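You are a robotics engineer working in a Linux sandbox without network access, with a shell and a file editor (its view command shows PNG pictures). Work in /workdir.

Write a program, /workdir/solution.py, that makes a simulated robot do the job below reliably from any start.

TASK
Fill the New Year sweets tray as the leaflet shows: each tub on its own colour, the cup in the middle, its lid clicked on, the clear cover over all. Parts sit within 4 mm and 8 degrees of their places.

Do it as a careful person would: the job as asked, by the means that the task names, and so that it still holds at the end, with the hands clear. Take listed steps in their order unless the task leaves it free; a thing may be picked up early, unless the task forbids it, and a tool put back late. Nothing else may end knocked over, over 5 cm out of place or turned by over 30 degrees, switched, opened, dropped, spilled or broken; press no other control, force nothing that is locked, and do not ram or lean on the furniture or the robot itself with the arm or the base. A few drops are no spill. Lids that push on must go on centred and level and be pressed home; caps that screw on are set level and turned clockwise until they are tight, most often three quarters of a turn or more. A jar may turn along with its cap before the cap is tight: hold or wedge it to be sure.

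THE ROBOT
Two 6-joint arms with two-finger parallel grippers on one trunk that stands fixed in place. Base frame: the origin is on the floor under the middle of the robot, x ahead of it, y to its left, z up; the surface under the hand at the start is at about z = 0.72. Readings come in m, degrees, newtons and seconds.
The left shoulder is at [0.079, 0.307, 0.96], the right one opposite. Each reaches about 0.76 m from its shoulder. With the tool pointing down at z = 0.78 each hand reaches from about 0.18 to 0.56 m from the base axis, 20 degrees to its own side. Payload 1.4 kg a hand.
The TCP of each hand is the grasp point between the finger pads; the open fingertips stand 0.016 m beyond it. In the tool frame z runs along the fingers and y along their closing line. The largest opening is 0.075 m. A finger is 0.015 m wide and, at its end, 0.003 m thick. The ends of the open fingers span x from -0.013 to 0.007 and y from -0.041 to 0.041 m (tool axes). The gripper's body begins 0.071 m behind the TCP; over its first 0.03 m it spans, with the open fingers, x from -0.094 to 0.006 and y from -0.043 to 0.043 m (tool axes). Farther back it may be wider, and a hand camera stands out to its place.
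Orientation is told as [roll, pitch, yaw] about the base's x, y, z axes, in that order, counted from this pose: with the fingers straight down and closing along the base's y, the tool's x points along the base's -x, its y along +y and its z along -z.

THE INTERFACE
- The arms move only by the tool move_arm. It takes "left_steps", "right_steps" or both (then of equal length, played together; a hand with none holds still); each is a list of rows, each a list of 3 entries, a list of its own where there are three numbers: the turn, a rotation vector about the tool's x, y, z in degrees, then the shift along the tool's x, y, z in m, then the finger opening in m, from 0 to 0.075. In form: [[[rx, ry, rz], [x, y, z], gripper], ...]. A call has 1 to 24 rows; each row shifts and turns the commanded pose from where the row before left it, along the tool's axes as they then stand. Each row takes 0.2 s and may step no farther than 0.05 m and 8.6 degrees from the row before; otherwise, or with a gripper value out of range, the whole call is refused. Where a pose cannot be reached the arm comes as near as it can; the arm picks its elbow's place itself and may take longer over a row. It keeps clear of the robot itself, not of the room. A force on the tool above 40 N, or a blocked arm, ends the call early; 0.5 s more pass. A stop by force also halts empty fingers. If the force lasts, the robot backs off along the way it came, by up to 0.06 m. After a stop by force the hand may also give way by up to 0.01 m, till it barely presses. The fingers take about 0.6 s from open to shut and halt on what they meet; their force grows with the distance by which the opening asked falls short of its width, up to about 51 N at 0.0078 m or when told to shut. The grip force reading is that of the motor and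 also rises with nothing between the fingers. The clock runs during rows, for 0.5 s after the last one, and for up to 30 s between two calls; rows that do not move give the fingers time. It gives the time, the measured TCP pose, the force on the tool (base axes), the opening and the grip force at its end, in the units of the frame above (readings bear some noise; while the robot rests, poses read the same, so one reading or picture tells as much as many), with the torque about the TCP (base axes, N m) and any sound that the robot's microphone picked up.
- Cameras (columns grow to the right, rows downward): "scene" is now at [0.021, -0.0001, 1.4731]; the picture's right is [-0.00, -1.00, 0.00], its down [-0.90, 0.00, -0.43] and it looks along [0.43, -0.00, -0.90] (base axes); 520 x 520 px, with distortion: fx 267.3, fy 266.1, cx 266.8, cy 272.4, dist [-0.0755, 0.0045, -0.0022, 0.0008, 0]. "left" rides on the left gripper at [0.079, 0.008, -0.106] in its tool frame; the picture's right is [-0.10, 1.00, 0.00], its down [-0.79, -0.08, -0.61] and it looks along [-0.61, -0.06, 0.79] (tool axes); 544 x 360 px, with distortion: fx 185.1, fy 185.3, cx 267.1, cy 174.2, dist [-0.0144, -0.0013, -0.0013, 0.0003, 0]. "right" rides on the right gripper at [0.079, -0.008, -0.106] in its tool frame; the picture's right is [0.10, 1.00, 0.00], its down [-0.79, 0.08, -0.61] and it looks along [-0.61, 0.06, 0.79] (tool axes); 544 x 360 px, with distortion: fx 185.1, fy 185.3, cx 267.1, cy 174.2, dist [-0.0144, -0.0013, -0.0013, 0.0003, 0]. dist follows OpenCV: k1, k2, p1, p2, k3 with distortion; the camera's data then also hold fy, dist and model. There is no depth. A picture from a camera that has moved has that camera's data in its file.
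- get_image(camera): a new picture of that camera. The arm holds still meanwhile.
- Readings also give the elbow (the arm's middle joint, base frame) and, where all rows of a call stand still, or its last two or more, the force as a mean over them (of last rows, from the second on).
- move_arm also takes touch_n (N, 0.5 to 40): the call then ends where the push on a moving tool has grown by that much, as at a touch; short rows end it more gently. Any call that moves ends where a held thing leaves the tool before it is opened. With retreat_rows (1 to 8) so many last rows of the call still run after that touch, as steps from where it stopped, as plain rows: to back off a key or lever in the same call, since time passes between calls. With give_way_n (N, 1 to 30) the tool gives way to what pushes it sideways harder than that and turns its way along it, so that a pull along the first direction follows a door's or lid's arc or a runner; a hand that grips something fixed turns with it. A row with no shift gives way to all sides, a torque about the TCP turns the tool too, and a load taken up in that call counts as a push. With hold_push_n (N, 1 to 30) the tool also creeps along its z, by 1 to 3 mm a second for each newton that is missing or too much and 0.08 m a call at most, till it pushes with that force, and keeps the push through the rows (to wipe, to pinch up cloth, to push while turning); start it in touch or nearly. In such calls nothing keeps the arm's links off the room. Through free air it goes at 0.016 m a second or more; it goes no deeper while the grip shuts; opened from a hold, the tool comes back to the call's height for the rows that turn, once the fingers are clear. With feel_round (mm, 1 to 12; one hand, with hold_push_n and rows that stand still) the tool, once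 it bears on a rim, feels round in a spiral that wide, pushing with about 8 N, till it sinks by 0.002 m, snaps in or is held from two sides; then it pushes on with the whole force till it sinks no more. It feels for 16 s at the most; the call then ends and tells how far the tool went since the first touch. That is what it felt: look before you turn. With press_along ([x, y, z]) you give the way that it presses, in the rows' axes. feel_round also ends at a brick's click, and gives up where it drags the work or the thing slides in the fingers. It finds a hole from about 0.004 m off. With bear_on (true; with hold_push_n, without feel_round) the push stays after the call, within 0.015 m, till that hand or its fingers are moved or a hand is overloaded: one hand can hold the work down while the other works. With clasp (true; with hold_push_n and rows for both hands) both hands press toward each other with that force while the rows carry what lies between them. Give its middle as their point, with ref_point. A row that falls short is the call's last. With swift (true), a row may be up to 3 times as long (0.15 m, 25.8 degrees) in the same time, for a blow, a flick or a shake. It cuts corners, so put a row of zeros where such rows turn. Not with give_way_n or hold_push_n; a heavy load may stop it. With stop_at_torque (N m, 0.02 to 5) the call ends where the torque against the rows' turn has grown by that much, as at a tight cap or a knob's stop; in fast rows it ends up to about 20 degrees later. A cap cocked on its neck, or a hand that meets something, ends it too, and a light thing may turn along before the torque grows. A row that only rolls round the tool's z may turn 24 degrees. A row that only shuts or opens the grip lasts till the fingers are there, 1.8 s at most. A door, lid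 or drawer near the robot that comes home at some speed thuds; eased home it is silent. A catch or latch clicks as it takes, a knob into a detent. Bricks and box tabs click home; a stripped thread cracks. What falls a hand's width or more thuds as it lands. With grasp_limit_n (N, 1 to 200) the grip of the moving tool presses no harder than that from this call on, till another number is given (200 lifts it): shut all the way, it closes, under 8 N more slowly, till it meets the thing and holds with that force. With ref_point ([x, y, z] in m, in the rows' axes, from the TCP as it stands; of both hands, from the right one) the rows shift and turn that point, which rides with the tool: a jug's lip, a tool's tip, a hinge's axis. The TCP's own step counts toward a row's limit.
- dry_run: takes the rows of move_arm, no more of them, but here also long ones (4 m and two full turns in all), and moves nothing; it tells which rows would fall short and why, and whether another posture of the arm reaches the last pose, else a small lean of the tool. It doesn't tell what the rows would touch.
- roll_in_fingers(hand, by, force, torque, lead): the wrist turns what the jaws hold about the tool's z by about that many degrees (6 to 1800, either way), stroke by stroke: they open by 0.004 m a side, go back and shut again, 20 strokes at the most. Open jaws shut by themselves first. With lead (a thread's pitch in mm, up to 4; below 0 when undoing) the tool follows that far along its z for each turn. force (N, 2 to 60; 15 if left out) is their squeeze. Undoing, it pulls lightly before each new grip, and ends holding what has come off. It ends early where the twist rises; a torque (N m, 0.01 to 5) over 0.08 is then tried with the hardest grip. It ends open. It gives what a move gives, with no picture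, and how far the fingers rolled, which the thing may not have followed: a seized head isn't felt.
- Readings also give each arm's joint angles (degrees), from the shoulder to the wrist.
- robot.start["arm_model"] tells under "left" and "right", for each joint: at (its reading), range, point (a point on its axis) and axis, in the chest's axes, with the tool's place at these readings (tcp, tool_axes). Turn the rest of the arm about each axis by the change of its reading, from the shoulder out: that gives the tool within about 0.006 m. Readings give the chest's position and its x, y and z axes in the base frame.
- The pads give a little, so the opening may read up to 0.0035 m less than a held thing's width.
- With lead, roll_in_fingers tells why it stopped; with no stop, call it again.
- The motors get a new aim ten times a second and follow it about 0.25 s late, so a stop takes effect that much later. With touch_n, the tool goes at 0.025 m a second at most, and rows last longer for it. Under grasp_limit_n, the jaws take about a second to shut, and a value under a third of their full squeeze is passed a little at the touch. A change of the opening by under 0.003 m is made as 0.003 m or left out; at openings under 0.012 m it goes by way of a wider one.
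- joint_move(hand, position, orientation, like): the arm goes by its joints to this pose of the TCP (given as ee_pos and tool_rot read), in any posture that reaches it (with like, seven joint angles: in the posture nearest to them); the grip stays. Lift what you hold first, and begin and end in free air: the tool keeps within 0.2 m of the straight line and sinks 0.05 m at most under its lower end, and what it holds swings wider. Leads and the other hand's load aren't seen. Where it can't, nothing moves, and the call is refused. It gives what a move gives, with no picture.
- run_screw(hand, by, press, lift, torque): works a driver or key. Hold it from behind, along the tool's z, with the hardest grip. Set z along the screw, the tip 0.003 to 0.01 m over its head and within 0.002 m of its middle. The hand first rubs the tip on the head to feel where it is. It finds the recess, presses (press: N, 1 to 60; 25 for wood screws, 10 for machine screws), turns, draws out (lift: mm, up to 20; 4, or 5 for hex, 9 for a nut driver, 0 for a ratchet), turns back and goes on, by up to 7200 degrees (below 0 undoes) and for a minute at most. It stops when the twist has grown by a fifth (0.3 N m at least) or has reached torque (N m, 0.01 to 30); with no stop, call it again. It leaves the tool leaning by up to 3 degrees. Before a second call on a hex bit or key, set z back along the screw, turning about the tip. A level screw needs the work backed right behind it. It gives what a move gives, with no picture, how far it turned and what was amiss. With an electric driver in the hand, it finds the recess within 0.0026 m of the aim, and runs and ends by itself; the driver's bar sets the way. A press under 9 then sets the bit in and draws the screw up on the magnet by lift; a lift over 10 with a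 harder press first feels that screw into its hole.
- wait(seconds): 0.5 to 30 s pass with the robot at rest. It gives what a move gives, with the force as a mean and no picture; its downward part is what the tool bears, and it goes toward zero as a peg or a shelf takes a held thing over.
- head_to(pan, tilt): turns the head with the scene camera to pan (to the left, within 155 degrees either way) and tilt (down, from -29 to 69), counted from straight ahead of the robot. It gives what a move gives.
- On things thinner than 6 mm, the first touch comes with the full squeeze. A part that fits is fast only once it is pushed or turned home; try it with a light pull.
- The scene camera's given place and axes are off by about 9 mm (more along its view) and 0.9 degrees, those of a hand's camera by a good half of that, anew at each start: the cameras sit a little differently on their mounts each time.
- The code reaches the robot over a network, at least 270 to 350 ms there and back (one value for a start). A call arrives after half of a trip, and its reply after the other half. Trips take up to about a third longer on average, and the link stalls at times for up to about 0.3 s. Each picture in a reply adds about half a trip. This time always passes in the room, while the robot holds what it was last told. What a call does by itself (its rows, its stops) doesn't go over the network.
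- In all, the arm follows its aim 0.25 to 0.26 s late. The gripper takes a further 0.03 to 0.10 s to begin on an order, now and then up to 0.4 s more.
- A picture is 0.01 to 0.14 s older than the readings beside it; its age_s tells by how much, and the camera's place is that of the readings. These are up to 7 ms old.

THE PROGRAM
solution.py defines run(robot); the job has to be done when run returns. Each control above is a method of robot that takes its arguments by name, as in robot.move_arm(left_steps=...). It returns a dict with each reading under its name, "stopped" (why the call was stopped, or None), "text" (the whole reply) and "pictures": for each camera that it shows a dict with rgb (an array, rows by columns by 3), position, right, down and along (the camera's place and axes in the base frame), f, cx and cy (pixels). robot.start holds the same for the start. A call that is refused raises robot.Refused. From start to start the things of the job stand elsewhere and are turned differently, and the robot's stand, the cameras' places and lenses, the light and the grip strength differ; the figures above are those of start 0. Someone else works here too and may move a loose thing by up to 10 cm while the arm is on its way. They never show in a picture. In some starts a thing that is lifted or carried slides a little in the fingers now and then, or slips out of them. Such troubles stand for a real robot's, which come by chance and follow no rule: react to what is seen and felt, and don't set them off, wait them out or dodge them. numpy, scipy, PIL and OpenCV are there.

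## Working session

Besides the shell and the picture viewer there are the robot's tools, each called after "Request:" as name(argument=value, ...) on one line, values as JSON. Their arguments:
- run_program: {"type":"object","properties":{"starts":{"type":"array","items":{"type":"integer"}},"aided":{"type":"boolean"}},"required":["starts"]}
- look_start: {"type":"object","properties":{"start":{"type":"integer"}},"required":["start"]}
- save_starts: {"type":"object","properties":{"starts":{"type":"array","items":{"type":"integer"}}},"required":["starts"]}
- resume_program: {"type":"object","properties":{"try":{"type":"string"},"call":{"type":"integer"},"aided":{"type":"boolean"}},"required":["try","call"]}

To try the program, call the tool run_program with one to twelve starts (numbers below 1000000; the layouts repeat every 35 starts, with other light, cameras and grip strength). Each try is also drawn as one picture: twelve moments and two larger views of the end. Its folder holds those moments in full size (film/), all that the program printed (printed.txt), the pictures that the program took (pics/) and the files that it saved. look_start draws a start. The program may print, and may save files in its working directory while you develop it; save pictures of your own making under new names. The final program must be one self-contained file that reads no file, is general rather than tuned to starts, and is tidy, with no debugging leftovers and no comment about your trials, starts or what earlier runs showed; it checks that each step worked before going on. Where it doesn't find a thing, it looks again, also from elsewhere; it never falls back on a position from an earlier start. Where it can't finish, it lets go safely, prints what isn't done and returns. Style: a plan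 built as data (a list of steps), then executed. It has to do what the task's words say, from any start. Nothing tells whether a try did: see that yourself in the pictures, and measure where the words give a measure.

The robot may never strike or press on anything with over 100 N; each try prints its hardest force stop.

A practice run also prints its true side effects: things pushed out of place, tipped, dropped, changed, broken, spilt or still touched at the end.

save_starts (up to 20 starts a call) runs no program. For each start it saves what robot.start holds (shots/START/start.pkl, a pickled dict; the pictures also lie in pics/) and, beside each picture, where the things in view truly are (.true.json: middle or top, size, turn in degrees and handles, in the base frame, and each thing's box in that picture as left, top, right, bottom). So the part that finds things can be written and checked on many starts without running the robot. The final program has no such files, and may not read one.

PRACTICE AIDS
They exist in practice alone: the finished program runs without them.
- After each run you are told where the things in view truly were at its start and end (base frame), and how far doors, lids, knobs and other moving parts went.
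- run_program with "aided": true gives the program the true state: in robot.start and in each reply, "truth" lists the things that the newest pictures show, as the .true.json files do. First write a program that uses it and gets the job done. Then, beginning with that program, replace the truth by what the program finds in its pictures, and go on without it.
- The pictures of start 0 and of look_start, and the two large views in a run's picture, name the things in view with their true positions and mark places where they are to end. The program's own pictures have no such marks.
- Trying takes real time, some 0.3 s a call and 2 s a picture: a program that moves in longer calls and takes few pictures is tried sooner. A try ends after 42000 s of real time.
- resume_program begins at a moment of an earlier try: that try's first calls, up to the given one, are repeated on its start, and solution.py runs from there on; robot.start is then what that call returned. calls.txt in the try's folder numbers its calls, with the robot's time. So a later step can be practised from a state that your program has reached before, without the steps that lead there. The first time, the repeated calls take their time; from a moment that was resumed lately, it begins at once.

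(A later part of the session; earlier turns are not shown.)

```bash
cd /workdir && ls && ls src && wc -l src/*.py && cat build.py && cat devtail.py
```

```text
__pycache__
ba.py
ba2.pkl
ba2.py
ba3.py
build.py
cal1.py
cal2.pkl
cal2.py
cal3.py
cal4.py
cal5.py
cams1.pkl
chk.py
dev.py
devtail.py
ed.py
exp007.py
exp012.py
exp013.py
exp16.py
exp16t.py
explib.py
feas.py
hit.pkl
kin.py
lg.sh
mkhead.py
mkhead2.py
mont.py
mt1.pkl
pics
r29.pkl
r33.pkl
rep.py
rp.sh
rst.py
runs
scene_truth.pkl
shots
sol_023.py
sol_final1.py
sol_final2.py
solution.py
src
src_final2
start0
summ.py
t1.py
t10.py
t11.py
t12.py
t13.py
t14.py
t15.py
t16.py
t17.py
t18.py
t19.py
t2.py
t20.py
t21.py
t22.py
t23.py
t24.py
t25.py
t26.py
t27.py
t28.py
t29.py
t3.py
t30.py
t31.py
t32.py
t33.py
t34.py
t35.py
t36.py
t37.py
t38.py
t39.py
t4.py
t40.py
t41.py
t42.py
t43.py
t44.py
t45.py
t46.py
t47.py
t5.py
t50.py
t51.py
t52.py
t53.py
t54.py
t55.py
t56.py
t57.py
t58.py
t6.py
t60.py
t61.py
t62.py
t63.py
t64.py
t65.py
t66.py
t67.py
t68.py
t69.py
t7.py
t70.py
t8.py
t9.py
v
vis0.py
a_geometry.py
b_vision.py
c_kinematics.py
d_arm.py
e_table.py
f_planner.py
g_job.py
  326 src/a_geometry.py
  261 src/b_vision.py
  110 src/c_kinematics.py
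  166 src/d_arm.py
  115 src/e_table.py
  272 src/f_planner.py
  395 src/g_job.py
 1645 total
import glob,sys
s=''.join(open(f).read() for f in sorted(glob.glob('/workdir/src/*.py')))
if 'dev' in sys.argv: s+=open('/workdir/devtail.py').read()
open('/workdir/solution.py','w').write(s); compile(s,'solution.py','exec'); print(len(s.split('\n')),'lines')


# ================================================================ DEV TAIL
import pickle as _pk, time as _tm, traceback as _tb, sys as _sys
_NAMES={'pumpkin seed tub':'green tub','coconut ribbon tub':'pink tub','candied kumquat tub':'orange tub','lotus seed tub':'white tub','candied tamarind tub':'brown tub','candied ginger tub':'yellow tub','melon seed cup':'cup','gold cup lid':'lid','clear tray cover':'cover','lacquer sweets tray':'tray'}
_LOG=[]; _TXT=[]; _TRUE={}; _J=[]
def _say(*a): _TXT.append(f'[{len(_LOG)}] '+' '.join(str(x) for x in a))
def _mm(v): return np.round(np.array(v)*1e3,1).tolist()
def _p6(d): return np.round(d*[1e3,1e3,1e3,1,1,1],1).tolist()
class _Rec:
    def __init__(s,r): s._r=r; s.start=r.start; s.Refused=r.Refused
    def __getattr__(s,n):
        def f(**k):
            r=getattr(s._r,n)(**k); _LOG.append((n,k,dict(r)))
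            for t in r.get('truth') or []:
                if t['name'] in _NAMES and n=='get_image': _TRUE[_NAMES[t['name']]]=t
            x={a:b for a,b in r.items() if 'out of reach' in a or 'short' in a or a=='heard' or (a=='stopped' and b)}
            if x: _say('   !!',str(x)[:300])
            return r
        return f
def _vs(name,pose):
    t=_TRUE.get(name)
    if not t: return f'at {_mm(pose[:3,3])} yaw {yaw_of(pose):.0f} tilt {tilt_of(pose):.1f}'
    c=carried(pose,np.array([[0,0,SHAPES[name].height/2]]))[0]
    y=wrapped(yaw_of(pose)-t['yaw']-90*(name=='tray')) if name in TUBS+['tray'] else 0
    return f"err {_mm(c-t['centre'])} yaw {y:.1f} tilt {tilt_of(pose):.1f}/{t.get('tilt')} true {t['centre']} {t['yaw']}"
def _wrap(owner,name,after):
    get=(lambda:globals()[name]) if owner is None else (lambda:getattr(owner,name)); f=get()
    def g(*a,**k):
        r=f(*a,**k); after(r,*a,**k); return r
    if owner is None: globals()[name]=g
    else: setattr(owner,name,g)
_AG=[0]; _SC=[0]
_wrap(None,'scores',lambda r,*a,**k:len(r)==2 and _SC.__setitem__(0,r.round(2).tolist()))
_wrap(None,'fit',lambda r,*a,**k:_AG.__setitem__(0,round(r[1],2)))
def _desc(m): return f"{m.name} {m.kind} {m.hand} lean {np.degrees(np.arctan2(-m.grip[2,0],-m.grip[2,2])):.0f} cant {np.degrees(np.arcsin(m.pick[2,1])):.0f} tilt {tilt_of(m.end):.0f} cost {m.cost:.1f} pick {_mm(m.pick[:3,3])} q {joint_angles(m.hand,m.pick)[0].round().tolist()}"
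_wrap(None,'next_move',lambda r,*a:_say('plan',_desc(r)))
_wrap(None,'discover',lambda r,v,n,*a,**k:_say(' discover',n,None if r is None else _vs(n,r)))
_wrap(None,'solve_errors',lambda r,arms,t:_say(' cal ag',_AG[0],'worst',round(r[1],1),_vs('tray',r[0])))
_wrap(Job,'calibrate',lambda r,j,n:[_say('errors',a.hand,a.errors[:6].round(2).tolist(),_p6(a.errors[6:])) for a in j.arms.values()]+[_say('head',_p6(difference(j.head_error,shift())),j.table.directions)])
_wrap(Job,'measure',lambda r,j,v,n,g,**k:n in j.table.last and _say(' measure',n,r,_AG[0],_vs(n,j.table.last[n]),'off '+str(_p6(difference(inverse(j.table.seat(n))@j.table.last[n],shift()))) if (n!='lid' or 'cup' in j.table.poses) and is_near(j.table.seat(n),j.table.last[n],0.03,360) else ''))
_wrap(Job,'measure_tray',lambda r,j,*a:_say(' tray',_AG[0],_vs('tray',j.table.poses['tray'])))
def _mg(f):
    def g(j,v):
        g0=j.held.grip; r=f(j,v); _say(' grip',_AG[0],_vs(j.held.name,r),'slid',_p6(difference(g0@inverse(j.held.grip),shift()))); return r
    return g
Job.measure_grip=_mg(Job.measure_grip)
def _st(f):
    def g(a,pose,tolerance=0.003,passes=4):
        n=len(_LOG); r=f(a,pose,tolerance,passes)
        if tolerance<0.0015 or r>0.008: _say('   settle',tolerance,len(_LOG)-n,_p6(difference(a.pose,pose)))
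        return r
    return g
Arm.settle=_st(Arm.settle)
_wrap(Arm,'sink',lambda r,a,p,**k:_say('   sink',_p6(difference(a.pose,p)),a.reply[a.hand+'_contact_force']))
_wrap(Arm,'grip',lambda r,a,o,*f:o==0 and _say('   shut',a.opening,a.reply[a.hand+'_grip_force']))
_wrap(Job,'survey',lambda r,j:(_J.append(j),_say('== survey t',_LOG[-1][2].get('t'),'cpu',round(_tm.process_time()),'seated',len(j.table.seated),'missing',[n for n in THINGS if n not in j.table.poses])))
_wrap(Job,'look_for',lambda r,j,n,p:_say(' look_for',n,_mm(p)))
_print=print
def print(*a): _say('PRINT',*a); _print(*[str(x)[:160] for x in a])
_run=run
def run(robot):
    try: _run(_Rec(robot))
    except Exception: _say(_tb.format_exc()); _print(_tb.format_exc()[-700:])
    finally:
        if type(robot).__name__=='Replay': _print('\n'.join(_TXT[-robot.replay:]))
        else:
            open('log.txt','w').write('\n'.join(_TXT)+'\n'); _pk.dump((dict(robot.start),_LOG),open('log.pkl','wb'))
def _do(f):
    def g(j,n):
        _say('draw_out',_vs(n,j.table.poses[n])); return f(j,n)
    return g
Job.draw_out=_do(Job.draw_out)
def _sd(f):
    def g(a,rows,**k):
        r=f(a,rows,**k)
        if 'hold_push_n' in k: _say('   pushed',_mm(a.pose[:3,3]),a.reply['text'][:900])
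        return r
    return g
Arm.send=_sd(Arm.send)
```

```bash
cd /workdir && cat src/g_job.py
```

```text
# ---------------------------------------------------------------- the job

LOOKOUTS = lattice([0.3, 0.48], [-0.1, 0.1, -0.3, 0.3])


class Job:
    """The steps of the plan, and the skills of which they are made."""

    def __init__(self, robot):
        self.robot = robot
        self.arms = {hand: Arm(robot, hand) for hand in SIDE}
        self.table = Table()
        self.head_error = shift()
        self.is_calibrated = False
        self.held = None  # the move under way, from the grip to the release
        self.bungled = []  # tool poses of looks and picks that have led nowhere
        self.doubts = defaultdict(float)  # for each thing and cell, how often a closer look has not shown it there
        robot.head_to(pan=0, tilt=62)

    def is_done(self, action, name):
        has_clicked = any(arm.has_heard_snap for arm in self.arms.values())
        return {"calibrate": self.is_calibrated, "place": name in self.table.seated,
                "click": has_clicked and name in self.table.seated}[action]

    # getting about

    def travel(self, arm, pose):
        """Up if need be, across and down to the pose, with the other arm out of the way."""
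        for other in self.arms.values():
            if other is not arm and pose is not arm.home:
                self.park(other)
        points = hand_points(max(arm.opening, 0))
        if self.held and self.held.hand == arm.hand:
            points = np.vstack([points, carried(inverse(self.held.grip), SHAPES[self.held.name].corners)])
        ways = routes(self.table, arm.hand, arm.pose, pose, points)
        way = next(filter(arm.can_follow, ways[:10]), ways[0])
        arm.settle(way[0], 0.004)
        if not arm.follow(way[1:]) and not is_near(arm.pose, way[-1], 0.04, 20):
            raise Trouble(f"the {arm.hand} hand is stuck on its way")
        arm.settle(way[-1], 0.004)
        if arm.settle(pose, 0.002) > 0.02:
            raise Trouble(f"the {arm.hand} hand does not get where it should")

    def park(self, arm):
        if not is_near(arm.pose, arm.home, 0.05, 15):
            self.travel(arm, arm.home)

    # looking from the head

    def overview(self):
        view = View(self.robot.get_image(camera="scene")["pictures"]["scene"])
        view.pose, view.blockers = view.pose @ self.head_error, [PLATFORM]
        return view

    def survey(self):
        """With the arms parked, check where everything is."""
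        for arm in self.arms.values():
            self.park(arm)
        table, view = self.table, self.overview()
        self.track_tray(view)
        missed = [name for name in list(THINGS)[1:] if self.is_calibrated and not self.track(view, name)]
        for name in set(missed) - table.seated:
            table.forget(name)
        for name in sorted(missed, key=lambda name: name in table.seated):
            handicaps = table.footprints(name) + 0.15 * (self.doubts[name] + (name in table.seated))
            pose = discover(view, name, table.blockers(name, "tray"), handicaps)
            if pose is not None:
                table.forget(name)
                table.put(name, pose)
        table.map_clutter(view)

    def track_tray(self, view):
        table = self.table
        if "tray" in table.poses:
            tray, blockers = table.filled_tray(), table.blockers("tray", *table.seated)
            pose = search(view, tray, table.poses["tray"], 0.012, 0.002, blockers=blockers)
            if scores(view, tray, pose[None], blockers)[0] > 0.35:
                return
        pose, places = discover(view, "tray"), list(LOOKOUTS)
        while pose is None and places:
            pose = discover(self.look_for("tray", places.pop()), "tray")
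        if pose is None:
            raise Trouble("the tray is nowhere to be seen")
        table.put("tray", pose)
        table.read_spots(view)
        table.poses.update({name: table.seat(name) for name in THINGS if name in table.seated})

    def track(self, view, name):
        """Follow a known thing in the head's view. Returns whether it is still there."""
        table, shape = self.table, SHAPES[name]
        if name not in table.poses:
            return False
        if name in table.seated:
            is_covered = "cover" in table.seated - {name}
            return is_covered or has_own_colour(view, name, table.poses[name], table.blockers(name))
        blockers = table.blockers(name, "tray")
        pose = search(view, shape, table.poses[name], 0.01, 0.002, blockers=blockers)
        if merit(view, name, pose, blockers) < shape.least_merit:
            return False
        if table.is_on_mat(pose):
            table.put(name, pose)
        return True

    # looking from a hand

    def look_for(self, name, place):
        top = np.array([*place, TABLE + max(SHAPES[name].height, 0.04)])
        arm, tool = lookout(self.table, self.arms.values(), top, self.bungled)
        self.bungled.append(tool)
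        self.travel(arm, tool)
        return arm.look()

    def seek(self, name):
        """Look with the hands for a thing that does not stand plainly on the mat, first where it was last."""
        known = [self.table.last[each][:2, 3] for each in (name, "tray") if each in self.table.last]
        places = [*known, (PLATFORM_FRONT, known[0][1]), *LOOKOUTS]
        if not any(self.inspect(self.look_for(name, place), name) for place in places):
            self.doubts.pop(name, None)
            raise Trouble(f"the {name} is nowhere to be seen")

    def inspect(self, view, name):
        """Find a thing in this view, where it was last or else anywhere. Returns whether it has been found."""
        table = self.table
        at_tray = name in table.last and table.is_at_tray(table.last[name]) and view.shows(
            carried(table.poses["tray"], TRAY.face)).mean() > 0.3
        if at_tray:
            self.measure_tray(view)
        is_found = name in table.last and self.measure(view, name, table.last[name])
        if not is_found:
            table.forget(name)
            handicaps = 2 * np.maximum(norm((CELLS - view.tool[:3, 3])[..., :2], axis=-1) - 0.1, 0)
            pose = discover(view, name, table.blockers_of(name), handicaps, heights=(0, 0.02, 0.04))
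            is_found = pose is not None and self.measure(view, name, pose, doubt=0.12)
        if is_found and at_tray:
            table.note_if_seated(name)
        return is_found

    def measure(self, view, name, guess, doubt=0.0):
        """Refine the pose of a thing that is about at this guess. Returns whether the view shows it there.

        A doubtful guess needs so much more agreement.
        """
        table, shape = self.table, SHAPES[name]
        on_mat, blockers = table.is_on_mat(guess), table.blockers_of(name)
        pose = search(view, shape, upright(guess, TABLE) if on_mat else guess, 0.012, 0.002,
                      [0] if shape.is_round else (-8, 0, 8), [0] if on_mat else (0, 0.004, 0.008, 0.012), blockers)
        pose, agreement = fit(view, shape, pose, UPRIGHT if on_mat else ANYHOW, blockers)
        is_there = agreement > shape.least_agreement + doubt and has_own_colour(view, name, pose, blockers, shade=4)
        if is_there:
            table.put(name, pose)
        return is_there

    def measure_tray(self, view, blockers=()):
        table = self.table
        tray, blockers = table.filled_tray(), [*blockers, *table.blockers("tray", *table.seated)]
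        for reach, step, yaws in ((0.012, 0.002, (-3, 0, 3)), (0.036, 0.003, span(-9, 9, 3))):
            pose = search(view, tray, upright(table.poses["tray"], TABLE), reach, step, yaws, blockers=blockers)
            pose, agreement = fit(view, tray, pose, (0.005, 0.005, 0.002, 0.5, 0.5, 3), blockers)
            if agreement > 0.45:
                return table.put("tray", pose)
        raise Trouble("the tray is not where it was")

    def measure_grip(self, view):
        """See how the thing sits between the pads: it may have slid or swung, but that is less likely."""
        move, shape = self.held, SHAPES[self.held.name]
        squeeze = min(self.arms[move.hand].opening / shape.width, 1) if shape is TUB else 1
        squeezed = Assembly([(shape, np.diag([squeeze, 1, 1, 1]))])
        y, z, swing = lattice(span(-0.012, 0.012, 0.001), span(-0.009, 0.005, 0.001), span(-8, 8, 4)).T
        poses = view.tool @ inverse(move.grip) @ shift(0, y, z + shape.hold) @ turn("x", swing) @ shift(z=-shape.hold)
        oddness = np.minimum(norm([y / 0.0025, z / 0.001, swing / 2], axis=0), 4)
        pose = poses[np.argmax(scores(view, squeezed, poses, slack=0.3) - 0.05 * oddness)]
        pose, agreement = fit(view, squeezed, pose, HELD, reaches=(2, 2))
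        if agreement < 0.35:
            raise Trouble(f"the {move.name} does not sit well in the fingers")
        move.grip = inverse(pose) @ view.tool
        return pose

    # handling

    def aim(self, name):
        """Hover over the thing to be moved and look, until the look confirms the plan. Returns the move, if any."""
        table, arms = self.table, self.arms.values()
        try:
            move = next_move(table, arms, name, self.bungled)
        except Trouble:  # the head's sighting may have been too rough
            self.seek(name)
            move = next_move(table, arms, name, self.bungled)
        for _ in range(5):
            arm, planned = self.arms[move.hand], move
            self.bungled.append(move.pick)
            self.travel(arm, shift(z=HOVER) @ move.pick)
            view = arm.look()
            if not self.inspect(view, move.name):
                self.doubts[move.name] += norm(CELLS - move.start[:3, 3], axis=-1) < 0.03
                raise Trouble(f"the {move.name} is not where it was seen")
            self.bungled.pop()
            if name in table.seated:
                return None
            for other in sorted(table.poses.keys() - table.seated - {"tray", move.name}):
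                pose = table.poses[other]
                if is_near(pose, move.pick, 0.16, 360) and view.shows(carried(pose, SHAPES[other].face)).all():
                    self.measure(view, other, pose)
            move = next_move(table, arms, name, self.bungled)
            if (move.name, move.hand) == (planned.name, planned.hand) and is_near(move.pick, planned.pick, 0.015, 25):
                return move
        raise Trouble(f"the {name} is seen in a new place at each look")

    def pick_up(self, move):
        arm, shape = self.arms[move.hand], SHAPES[move.name]
        arm.settle(shift(z=HOVER) @ move.pick)
        if arm.sink(move.pick) > 0.004:
            raise Trouble(f"the fingers do not get down beside the {move.name}")
        arm.grip(0, shape.force)
        if not arm.holds(shape):
            raise Trouble(f"the grip has missed the {move.name}")
        self.table.forget(move.name)
        self.table.rejected.discard(move.name)
        grip = move.grip @ inverse(move.pick) @ arm.pose
        self.held = replace(move, grip=shift(move.grip[0, 3] - grip[0, 3]) @ grip)  # the pads have centred it

    def bring_aside(self):
        move, arm = self.held, self.arms[self.held.hand]
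        if move.kind == "drag aside":
            arm.follow([move.end @ move.grip], stride=0.012)
        else:
            arm.rise(0.025)
            self.travel(arm, shift(z=0.03) @ move.end @ move.grip)
        self.put_down()

    def draw_out(self, name):
        """Draw a thing out from under the platform, with the shut fingertips resting on it."""
        arm, way = draw_way(self.table, list(self.arms.values()), name)
        arm.grip(0)
        self.travel(arm, shift(0.03, 0, 0.025) @ way[0])
        arm.follow([shift(z=0.02) @ way[0]])
        arm.sink(shift(z=way[0, 2, 3] - arm.pose[2, 3] - 0.008) @ arm.pose, push=0.008)
        motion = way[-1] @ inverse(way[0])
        arm.send(arm.rows([motion @ arm.pose], 0.006), hold_push_n=4, press_along=(-arm.pose[2, :3]).tolist())
        arm.rise(HOVER)
        arm.grip(FULL_OPENING)
        self.table.put(name, motion @ self.table.poses[name])
        self.seek(name)

    def put_down(self):
        """Lower the held thing until it stands, and let it go."""
        arm, grip = self.arms[self.held.hand], self.held.grip
        pose = upright(arm.pose @ inverse(grip), TABLE)
        arm.sink(shift(z=-0.002) @ pose @ grip, push=0.01)
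        self.release(pose, FULL_OPENING)

    def bring_to_seat(self):
        """Carry the held thing over its seat, line it up by eye, lower it and let it go."""
        table, move = self.table, self.held
        arm, shape = self.arms[move.hand], SHAPES[move.name]
        highest = max(table.poses[name][2, 3] + SHAPES[name].height for name in ["tray", *table.seated])
        height = max(0.03, highest + 0.012 - table.seat(move.name)[2, 3])
        arm.rise(0.025)
        self.travel(arm, shift(z=height) @ table.seat(move.name) @ move.end @ move.grip)
        view = arm.look()
        self.measure_tray(view, solids_of([(shape, self.measure_grip(view))]))
        target = table.seat(move.name) @ move.end @ move.grip
        arm.settle(shift(z=height) @ target, 0.002, passes=2)
        if arm.sink(target) > 0.015:
            raise Trouble(f"the {move.name} does not go down into its place")
        self.release(table.seat(move.name), loose_opening(shape))

    def release(self, pose, opening):
        move, self.held = self.held, None
        arm = self.arms[move.hand]
        self.table.put(move.name, pose)
        arm.grip(opening)
        arm.rise(HOVER)
        arm.grip(FULL_OPENING)

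    def let_go(self):
        """After trouble: put down what is still held, open the hands and lift them clear."""
        if self.held:
            move, arm = self.held, self.arms[self.held.hand]
            arm.wait()
            if not arm.holds(SHAPES[move.name]):
                self.table.last[move.name], self.held = upright(arm.pose @ inverse(move.grip), TABLE), None
            elif move.kind in ("drag aside", "way out"):
                self.put_down()
            else:
                self.held = way_out(self.table, move, arm.pose)
                self.bring_aside()
        for arm in self.arms.values():
            if arm.opening > 0.01:
                arm.grip(arm.opening + 0.01)
            if arm.pose[2, 3] < TABLE + 0.1:
                arm.rise(HOVER)
            arm.grip(FULL_OPENING)

    # the steps

    def calibrate(self, name):
        """Find the errors of both arms and all cameras from views of the empty tray."""
        table, arms, rough = self.table, list(self.arms.values()), self.table.poses[name]
        for arm in arms:
            arm.sightings = []
        for arm in arms:
            views = []
            for tool in calibration_poses(table, arm.hand):
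                self.travel(arm, tool)
                views.append(view := arm.look())
                reach, step = (0.024, 0.004) if arm.sightings else (0.06, 0.006)
                pose = search(view, TRAY, table.poses[name], reach, step, (-5, 0, 5), (-2 * step, 0, 2 * step))
                pose, _ = fit(view, TRAY, pose, (0.01, 0.01, 0.01, 3, 3, 5), reaches=(8, 6, 4))
                pose, agreement = fit(view, TRAY, pose, (0.01, 0.01, 0.01, 3, 3, 5), reaches=(3, 2, 2))
                if agreement > 0.6:
                    arm.sightings.append((joint_angles(arm.hand, view.reading)[0], inverse(view.pose) @ pose))
                    table.poses[name], _ = solve_errors(arms, upright(rough, TABLE))
            if len(arm.sightings) < 4:
                raise Trouble(f"the {arm.hand} camera does not show the tray clearly")
            arm.find_fingers(views)
            table.poses[name], worst = solve_errors(arms, upright(rough, TABLE))
            if worst > 15:
                raise Trouble("the tray has moved during the calibration")
            self.park(arm)
        view = self.overview()
        seen = search(view, TRAY, table.poses[name], 0.048, 0.004, (-2, 2))
        seen, agreement = fit(view, TRAY, seen, (0.01, 0.01, 0.012, 0.7, 0.7, 1.5))
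        if agreement < 0.5:
            raise Trouble("the head does not show the tray clearly")
        self.head_error = self.head_error @ inverse(view.pose) @ table.poses[name] @ inverse(seen) @ view.pose
        self.is_calibrated = True

    def place(self, name):
        """Make the next move that brings the thing to its seat, and look whether it is there."""
        table = self.table
        if name not in table.poses or not table.is_on_mat(table.poses[name]):
            self.seek(name)
        if table.poses[name][0, 3] < PLATFORM_FRONT + 0.025:
            return self.draw_out(name)
        move = None if name in table.seated else self.aim(name)
        if move is None:
            return
        self.bungled.append(move.pick)
        self.pick_up(move)
        if move.kind == "seat":
            self.bring_to_seat()
        else:
            self.bring_aside()
        if not self.inspect(self.arms[move.hand].look(), move.name):
            raise Trouble(f"the {move.name} is not where it was set down")
        if move.kind == "seat" and name not in table.seated:
            raise Trouble(f"the {name} does not sit right")
        self.bungled.pop()

    def click(self, name):
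        """Press the lid home with the shut fingertips."""
        arm, tool = press_pose(self.table, list(self.arms.values()))
        arm.grip(0)
        self.travel(arm, shift(z=0.03) @ tool)
        arm.sink(shift(z=0.002) @ tool)
        with suppress(Trouble):  # a stop by force only ends the press
            for _ in range(12):
                if not arm.has_heard_snap:
                    arm.follow([shift(z=arm.pose[2, 3] - tool[2, 3] - 0.006) @ tool])
        arm.settle(shift(z=HOVER) @ tool, passes=6)
        arm.grip(FULL_OPENING)
        if not arm.has_heard_snap:
            self.table.seated.remove(name)
            self.table.rejected.add(name)
            raise Trouble("the lid has not clicked on")


PLAN = [("calibrate", "tray"),
        *[("place", tub) for tub in TUBS],
        ("place", "cup"),
        ("place", "lid"),
        ("click", "lid"),
        ("place", "cover")]
PATIENCE = 12


def run(robot):
    job, attempts, step = Job(robot), Counter(), PLAN[0]
    while step and attempts[step] < PATIENCE + 2:
        try:
            job.let_go()
            job.survey()
            step = next((step for step in PLAN if not job.is_done(*step)), None)
            if step and attempts[step] >= PATIENCE:
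                break
            if step:
                getattr(job, step[0])(step[1])
        except (Trouble, robot.Refused, LookupError, ValueError) as trouble:
            print(f"{' '.join(step)}: {trouble}")
        attempts[step] += 1
    for step in PLAN:
        if not job.is_done(*step):
            print("not done:", *step)
```

```bash
cd /workdir && cat src/d_arm.py src/e_table.py
```

```text
# ---------------------------------------------------------------- an arm

class Arm:
    """One arm. Its poses are the true ones of the TCP, as far as the calibration knows them."""

    def __init__(self, robot, hand):
        self.robot, self.hand, self.reply = robot, hand, robot.start
        self.told_mount = inverse(self.reading) @ View(robot.get_image(camera=hand)["pictures"][hand]).pose
        self.home = standing(0.17, 0.47 * SIDE[hand], 0.93, 50 * SIDE[hand]) @ DOWN
        self.errors = np.zeros(12)  # six joint offsets, then the change of the camera's mount
        self.sightings, self.fingertips = [], None
        self.refusals = []  # poses that the robot has said it would not reach
        self.order = FULL_OPENING
        self.has_heard_snap = False

    @property
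    def reading(self):
        roll, pitch, yaw = self.reply[f"{self.hand}_tool_rot"]
        return standing(*self.reply[f"{self.hand}_ee_pos"], yaw) @ turn("y", pitch) @ turn("x", roll) @ DOWN

    @property
    def pose(self):
        return self.offset(self.reading, self.errors[:6])

    @property
    def opening(self):
        return self.reply[f"{self.hand}_opening"]

    @property
    def mount(self):
        return nudged(self.told_mount, self.errors[6:])

    def offset(self, pose, angles):
        """Where the tool would be with these angles added to the joints."""
        joints = joint_angles(self.hand, pose)[0]
        return tool_pose(self.hand, joints + angles) @ inverse(tool_pose(self.hand, joints)) @ pose

    def send(self, rows, **options):
        """Play the rows. Returns whether none of them has fallen short."""
        for first in range(0, len(rows), 24):
            self.reply = self.robot.move_arm(**{f"{self.hand}_steps": rows[first:first + 24]}, **options)
            self.has_heard_snap |= "snap" in str(self.reply.get("heard"))
            if self.reply["stopped"]:
                raise Trouble(self.reply["stopped"])
            if any("out of reach" in key for key in self.reply):
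                return False
        return True

    def rows(self, poses, stride, degrees=8):
        """Rows through the poses. They are reckoned from where the hand has got to, which makes up for its lag."""
        stations = [self.reading]
        for pose in poses:
            last = stations[-1]
            change = difference(self.offset(pose, -self.errors[:6]), last)
            count = int(max(norm(change[:3]) / stride, norm(change[3:]) / degrees)) + 1
            stations += [nudged(last, change * (k + 1) / count) for k in range(count)]
        steps = difference(inverse(stations[:-1]) @ stations[1:], shift())
        return [[step[3:].tolist(), step[:3].tolist(), self.order] for step in steps]

    def can_follow(self, poses):
        rows = self.rows(poses[np.linspace(0, len(poses) - 1, 20).round().astype(int)], 1, 180)
        return not any("fall short" in key for key in self.robot.dry_run(**{f"{self.hand}_steps": rows}))

    def refuses(self, pose):
        """Whether the hand is known not to get down to the pose; from close by, a dry run tells."""
        if is_near(self.pose, pose, 0.07, 40) and not self.can_follow(shift(z=[HOVER, 0]) @ pose):
            self.refusals.append(pose)
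        return any(is_near(pose, refused, 0.012, 2) for refused in self.refusals)

    def follow(self, poses, stride=0.03):
        return self.send(self.rows(poses, stride))

    def settle(self, pose, tolerance=0.003, passes=4):
        """Go to the pose and correct until the hand is there. Returns how far off it stays."""
        for _ in range(passes):
            miss = difference(pose, self.pose)
            if norm(miss[:2]) < tolerance and abs(miss[2]) < 2 * tolerance and norm(miss[3:]) < 0.5 + 400 * tolerance:
                break
            self.follow([pose])
        return norm(pose[:3, 3] - self.pose[:3, 3])

    def sink(self, pose, push=0.014):
        """Go down to the pose, but yield once the command is push beyond a halted hand. Returns the height left.

        The steps are short and never turn back, since friction in the joints would throw the hand aside.
        """
        surplus = -0.008
        for _ in range(40):
            before, change = self.pose, 0.6 * difference(pose, self.pose)
            left = before[2, 3] - pose[2, 3]
            if left < 0.0012 or surplus > push:
                break
            step = min(np.clip(left / 5, 0.004, 0.008), left + 0.0005)
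            change[2] = -step
            self.follow([nudged(before, change)])
            shortfall = step - (before[2, 3] - self.pose[2, 3])
            surplus = surplus + shortfall if shortfall > 0.4 * step else 0.0
        return self.pose[2, 3] - pose[2, 3]

    def rise(self, height):
        """Go straight up, as far as the arm reaches."""
        poses = shift(z=np.linspace(0, height, 8)) @ self.pose
        reachable = poses[joint_angles(self.hand, poses)[1] < 0.513]
        if len(reachable):
            self.settle(reachable[-1])

    def grip(self, opening, force=200):
        if min(opening, FULL_OPENING) != self.order:
            self.order = min(opening, FULL_OPENING)
            self.send([[[0, 0, 0], [0, 0, 0], self.order]] * 2, grasp_limit_n=force)

    def holds(self, shape):
        return 0.85 * shape.width < self.opening < shape.width + 0.01

    def wait(self):
        self.reply = self.robot.wait(seconds=1.5)

    def look(self):
        view = View(self.robot.get_image(camera=self.hand)["pictures"][self.hand])
        view.reading = view.pose @ inverse(self.told_mount)
        view.tool = self.offset(view.reading, self.errors[:6])
        view.pose = view.tool @ self.mount
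        view.blockers = [PLATFORM, *solids_of([(gripper(round(1000 * self.opening) + 3), view.tool)])]
        return view

    def find_fingers(self, views):
        """Measure the fingertips in the camera's frame; they alone stay dark in all the pictures."""
        view = View(dict(views[0].picture, rgb=np.max([view.picture["rgb"] for view in views], 0)))
        view.pose, fingers = self.mount, gripper(round(1000 * FULL_OPENING))
        pose = search(view, fingers, shift(), 0.009, 0.0015, heights=span(-0.009, 0.009, 0.003))
        pose, agreement = fit(view, fingers, pose, [0.004] * 3 + [0.3] * 3)
        if agreement < 0.6:
            raise Trouble(f"the {self.hand} camera does not show the fingers clearly")
        self.fingertips = (inverse(view.pose) @ pose)[:3, 3]

    def misfit(self, errors, tray):
        """How badly these errors explain the sightings, in standard deviations."""
        mount, misses = nudged(self.told_mount, errors[6:]), []
        if self.sightings:
            joints, seen = map(np.array, zip(*self.sightings))
            found = tool_pose(self.hand, joints + errors[:6]) @ mount @ seen
            misses += list(difference(found, tray) / ([0.001] * 3 + [0.25] * 3))
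        if self.fingertips is not None:
            misses.append(carried(mount, self.fingertips[None])[0] / 0.0005)
        return np.concatenate([[], *misses])


def solve_errors(arms, tray):
    """Fit the arms' errors and the tray's pose to the sightings. Returns that pose and the worst misfit."""
    spread = np.array(([1.5] * 6 + [0.005] * 3 + [0.6] * 3) * len(arms) + [0.02, 0.02, 2.0])

    def unpack(values):
        *errors, (x, y, yaw) = np.split(values * spread, 12 * np.arange(1, len(arms) + 1))
        return errors, nudged(tray, np.array([x, y, 0, 0, 0, yaw]))

    def misfits(values):
        errors, pose = unpack(values)
        return np.concatenate([arm.misfit(own, pose) for arm, own in zip(arms, errors)] + [values])

    result = least_squares(misfits, np.zeros(len(spread)), ftol=1e-3)
    errors, pose = unpack(result.x)
    for arm, own in zip(arms, errors):
        arm.errors = own
    return pose, np.abs(result.fun).max()


# ---------------------------------------------------------------- what is on the table

LAYER, LAYERS = 0.03, 10
SPOT_TINTS = {"green tub": (-0.16, -0.68, 0.04), "pink tub": (0.18, 0.02, 0.47), "orange tub": (0.35, -0.77, 0.08),
              "white tub": (0.04, -0.05, 0.55), "brown tub": (0.45, -0.33, -0.3), "yellow tub": (0.1, -0.63, 0.3)}


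class Table:
    """The poses of the things, which of them are in their seats, and the room that other things take."""

    def __init__(self):
        self.poses, self.last = {}, {}  # where the things are, and where they were last
        self.seated, self.rejected = set(), set()  # those in their seats, and those that have to be set anew
        self.directions = {}
        self.room = np.ones((LAYERS + 1,) + CELLS.shape[:2])

    def parts(self, *skipped):
        return [(SHAPES[name], pose) for name, pose in self.poses.items() if name not in skipped]

    def blockers(self, *skipped):
        return solids_of(self.parts(*skipped))

    def blockers_of(self, name):
        """All that may hide the thing; what a lid or cover is to fit round does not."""
        return self.blockers(name, {"lid": "cup", "cover": "tray"}.get(name))

    def forget(self, name):
        self.poses.pop(name, None)
        self.seated.discard(name)

    def seat(self, name):
        """The pose in which the thing is to end."""
        if name == "lid":
            return self.poses["cup"] @ shift(z=LID_SEAT)
        floor = self.poses["tray"] @ shift(z=TRAY_FLOOR)
        return floor @ turn("z", self.directions[name]) @ shift(SEAT_DISTANCE) if name in TUBS else floor

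    def filled_tray(self):
        """The tray and what sits in it as one body, in the tray's frame."""
        into_tray = inverse(self.poses["tray"])
        return Assembly([(SHAPES[name], into_tray @ self.poses[name]) for name in ["tray", *sorted(self.seated)]])

    def put(self, name, pose):
        """Note a thing's pose; what sits in the tray moves with it."""
        if name == "tray" and name in self.poses:
            motion = pose @ inverse(self.poses[name])
            self.poses.update({rider: motion @ self.poses[rider] for rider in self.seated})
        self.poses[name] = pose
        self.last.update(self.poses)

    def note_if_seated(self, name):
        """Count a thing as seated if it has been seen close enough to its seat; it then stands level there."""
        if name in self.rejected or (name == "lid" and "cup" not in self.seated):
            return
        off = inverse(self.seat(name)) @ self.poses[name]
        height, tilt = {"lid": (0.008, 8), "cover": (0.0035, 2.5)}.get(name, (0.0035, 5))
        if norm(off[:2, 3]) < 0.004 and off[2, 3] < height and tilt_of(off) < tilt and (
                name not in TUBS or abs(yaw_of(off)) < 7):
            self.put(name, self.seat(name) @ upright(off, 0))
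            self.seated.add(name)

    def is_at_tray(self, pose):
        return norm(pose[:2, 3] - self.poses["tray"][:2, 3]) < TRAY.radius + 0.015

    def is_on_mat(self, pose):
        return pose[2, 3] < TABLE + 0.009 and tilt_of(pose) < 5 and not self.is_at_tray(pose)

    def footprints(self, name):
        """The cells on which the thing's middle cannot be, since a known thing stands there."""
        return np.any([norm(CELLS[..., :2] - pose[:2, 3], axis=-1) < 0.55 * (shape.radius + SHAPES[name].radius)
                       for shape, pose in self.parts(name)], 0)

    def read_spots(self, view):
        """Give each tub the compartment that shows its colour, as a spot or as the tub itself."""
        spots, tops = (np.median(view.tints(carried(self.poses["tray"], SPOTS[:, None] + disc(0.007, z))), 1)
                       for z in (0, TUB.height))
        costs = np.array([norm(((tops - THINGS[name][1]) if name in self.seated else (spots - SPOT_TINTS[name]))
                               * [1, 0.8, 0.5], axis=1) for name in TUBS])
        tubs, places = linear_sum_assignment(costs)
        if np.median(costs[tubs, places]) > 0.3:
            raise Trouble("the colours in the tray cannot be told")
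        self.directions = {TUBS[tub]: 30.0 + 60 * place for tub, place in zip(tubs, places)}

    def map_clutter(self, view):
        """Layer by layer, the signed distance from all that may stand where the view shows no mat."""
        bare = view.mat[0]
        known = ~unhidden(view.eye, CELLS, [planes @ inverse(pose) for shape, pose in self.parts()
                                            for planes in shape.planes])
        taken = ndimage.binary_opening(~bare & ~ndimage.binary_dilation(known, iterations=2), iterations=3)
        for layer in range(LAYERS):
            rays = CELLS + layer * LAYER * UP - view.eye
            taken &= ~bare[cell_index(view.eye + rays * (TABLE - view.eye[2]) / rays[..., 2:])]
            self.room[layer] = CELL * (ndimage.distance_transform_edt(~taken) - ndimage.distance_transform_edt(taken))

    def gaps(self, points, skipped, reach):
        """For each set of points, its least distance from the known things, up to reach."""
        gaps = np.full(points.shape[:-1], reach)
        for shape, pose in self.parts(*skipped):
            near = ((np.abs(points[..., :2] - pose[:2, 3]) < shape.radius + reach).all(-1)
                    & (points[..., 2] < pose[2, 3] + shape.height + reach))
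            local = carried(inverse(pose), points[near])
            for planes in shape.planes:
                gaps[near] = np.minimum(gaps[near], (local @ planes[:, :3].T + planes[:, 3]).max(-1))
        return gaps.min(-1)

    def crowding(self, points, skipped=(), margin=0.008):
        """The cost of each set of points: high where it meets a known thing, milder at the body and in the clutter."""
        gaps, to_body = self.gaps(points, skipped, margin), body_gaps(points) - margin
        layers = np.clip((points[..., 2] - TABLE - margin) // LAYER, 0, LAYERS).astype(int)
        room = self.room[(layers, *cell_index(points))].min(-1)
        collides = (gaps < 0) | (to_body < -0.025) | (points[..., 2].min(-1) < TABLE - 0.005)
        return (BLOCKED * collides + 4 * np.clip(1 - gaps / margin, 0, 3) ** 2
                + np.clip((0.012 - to_body) / 0.007, 0, 6) ** 2 + np.clip((margin + 0.01 - room) / 0.004, 0, 25))
```

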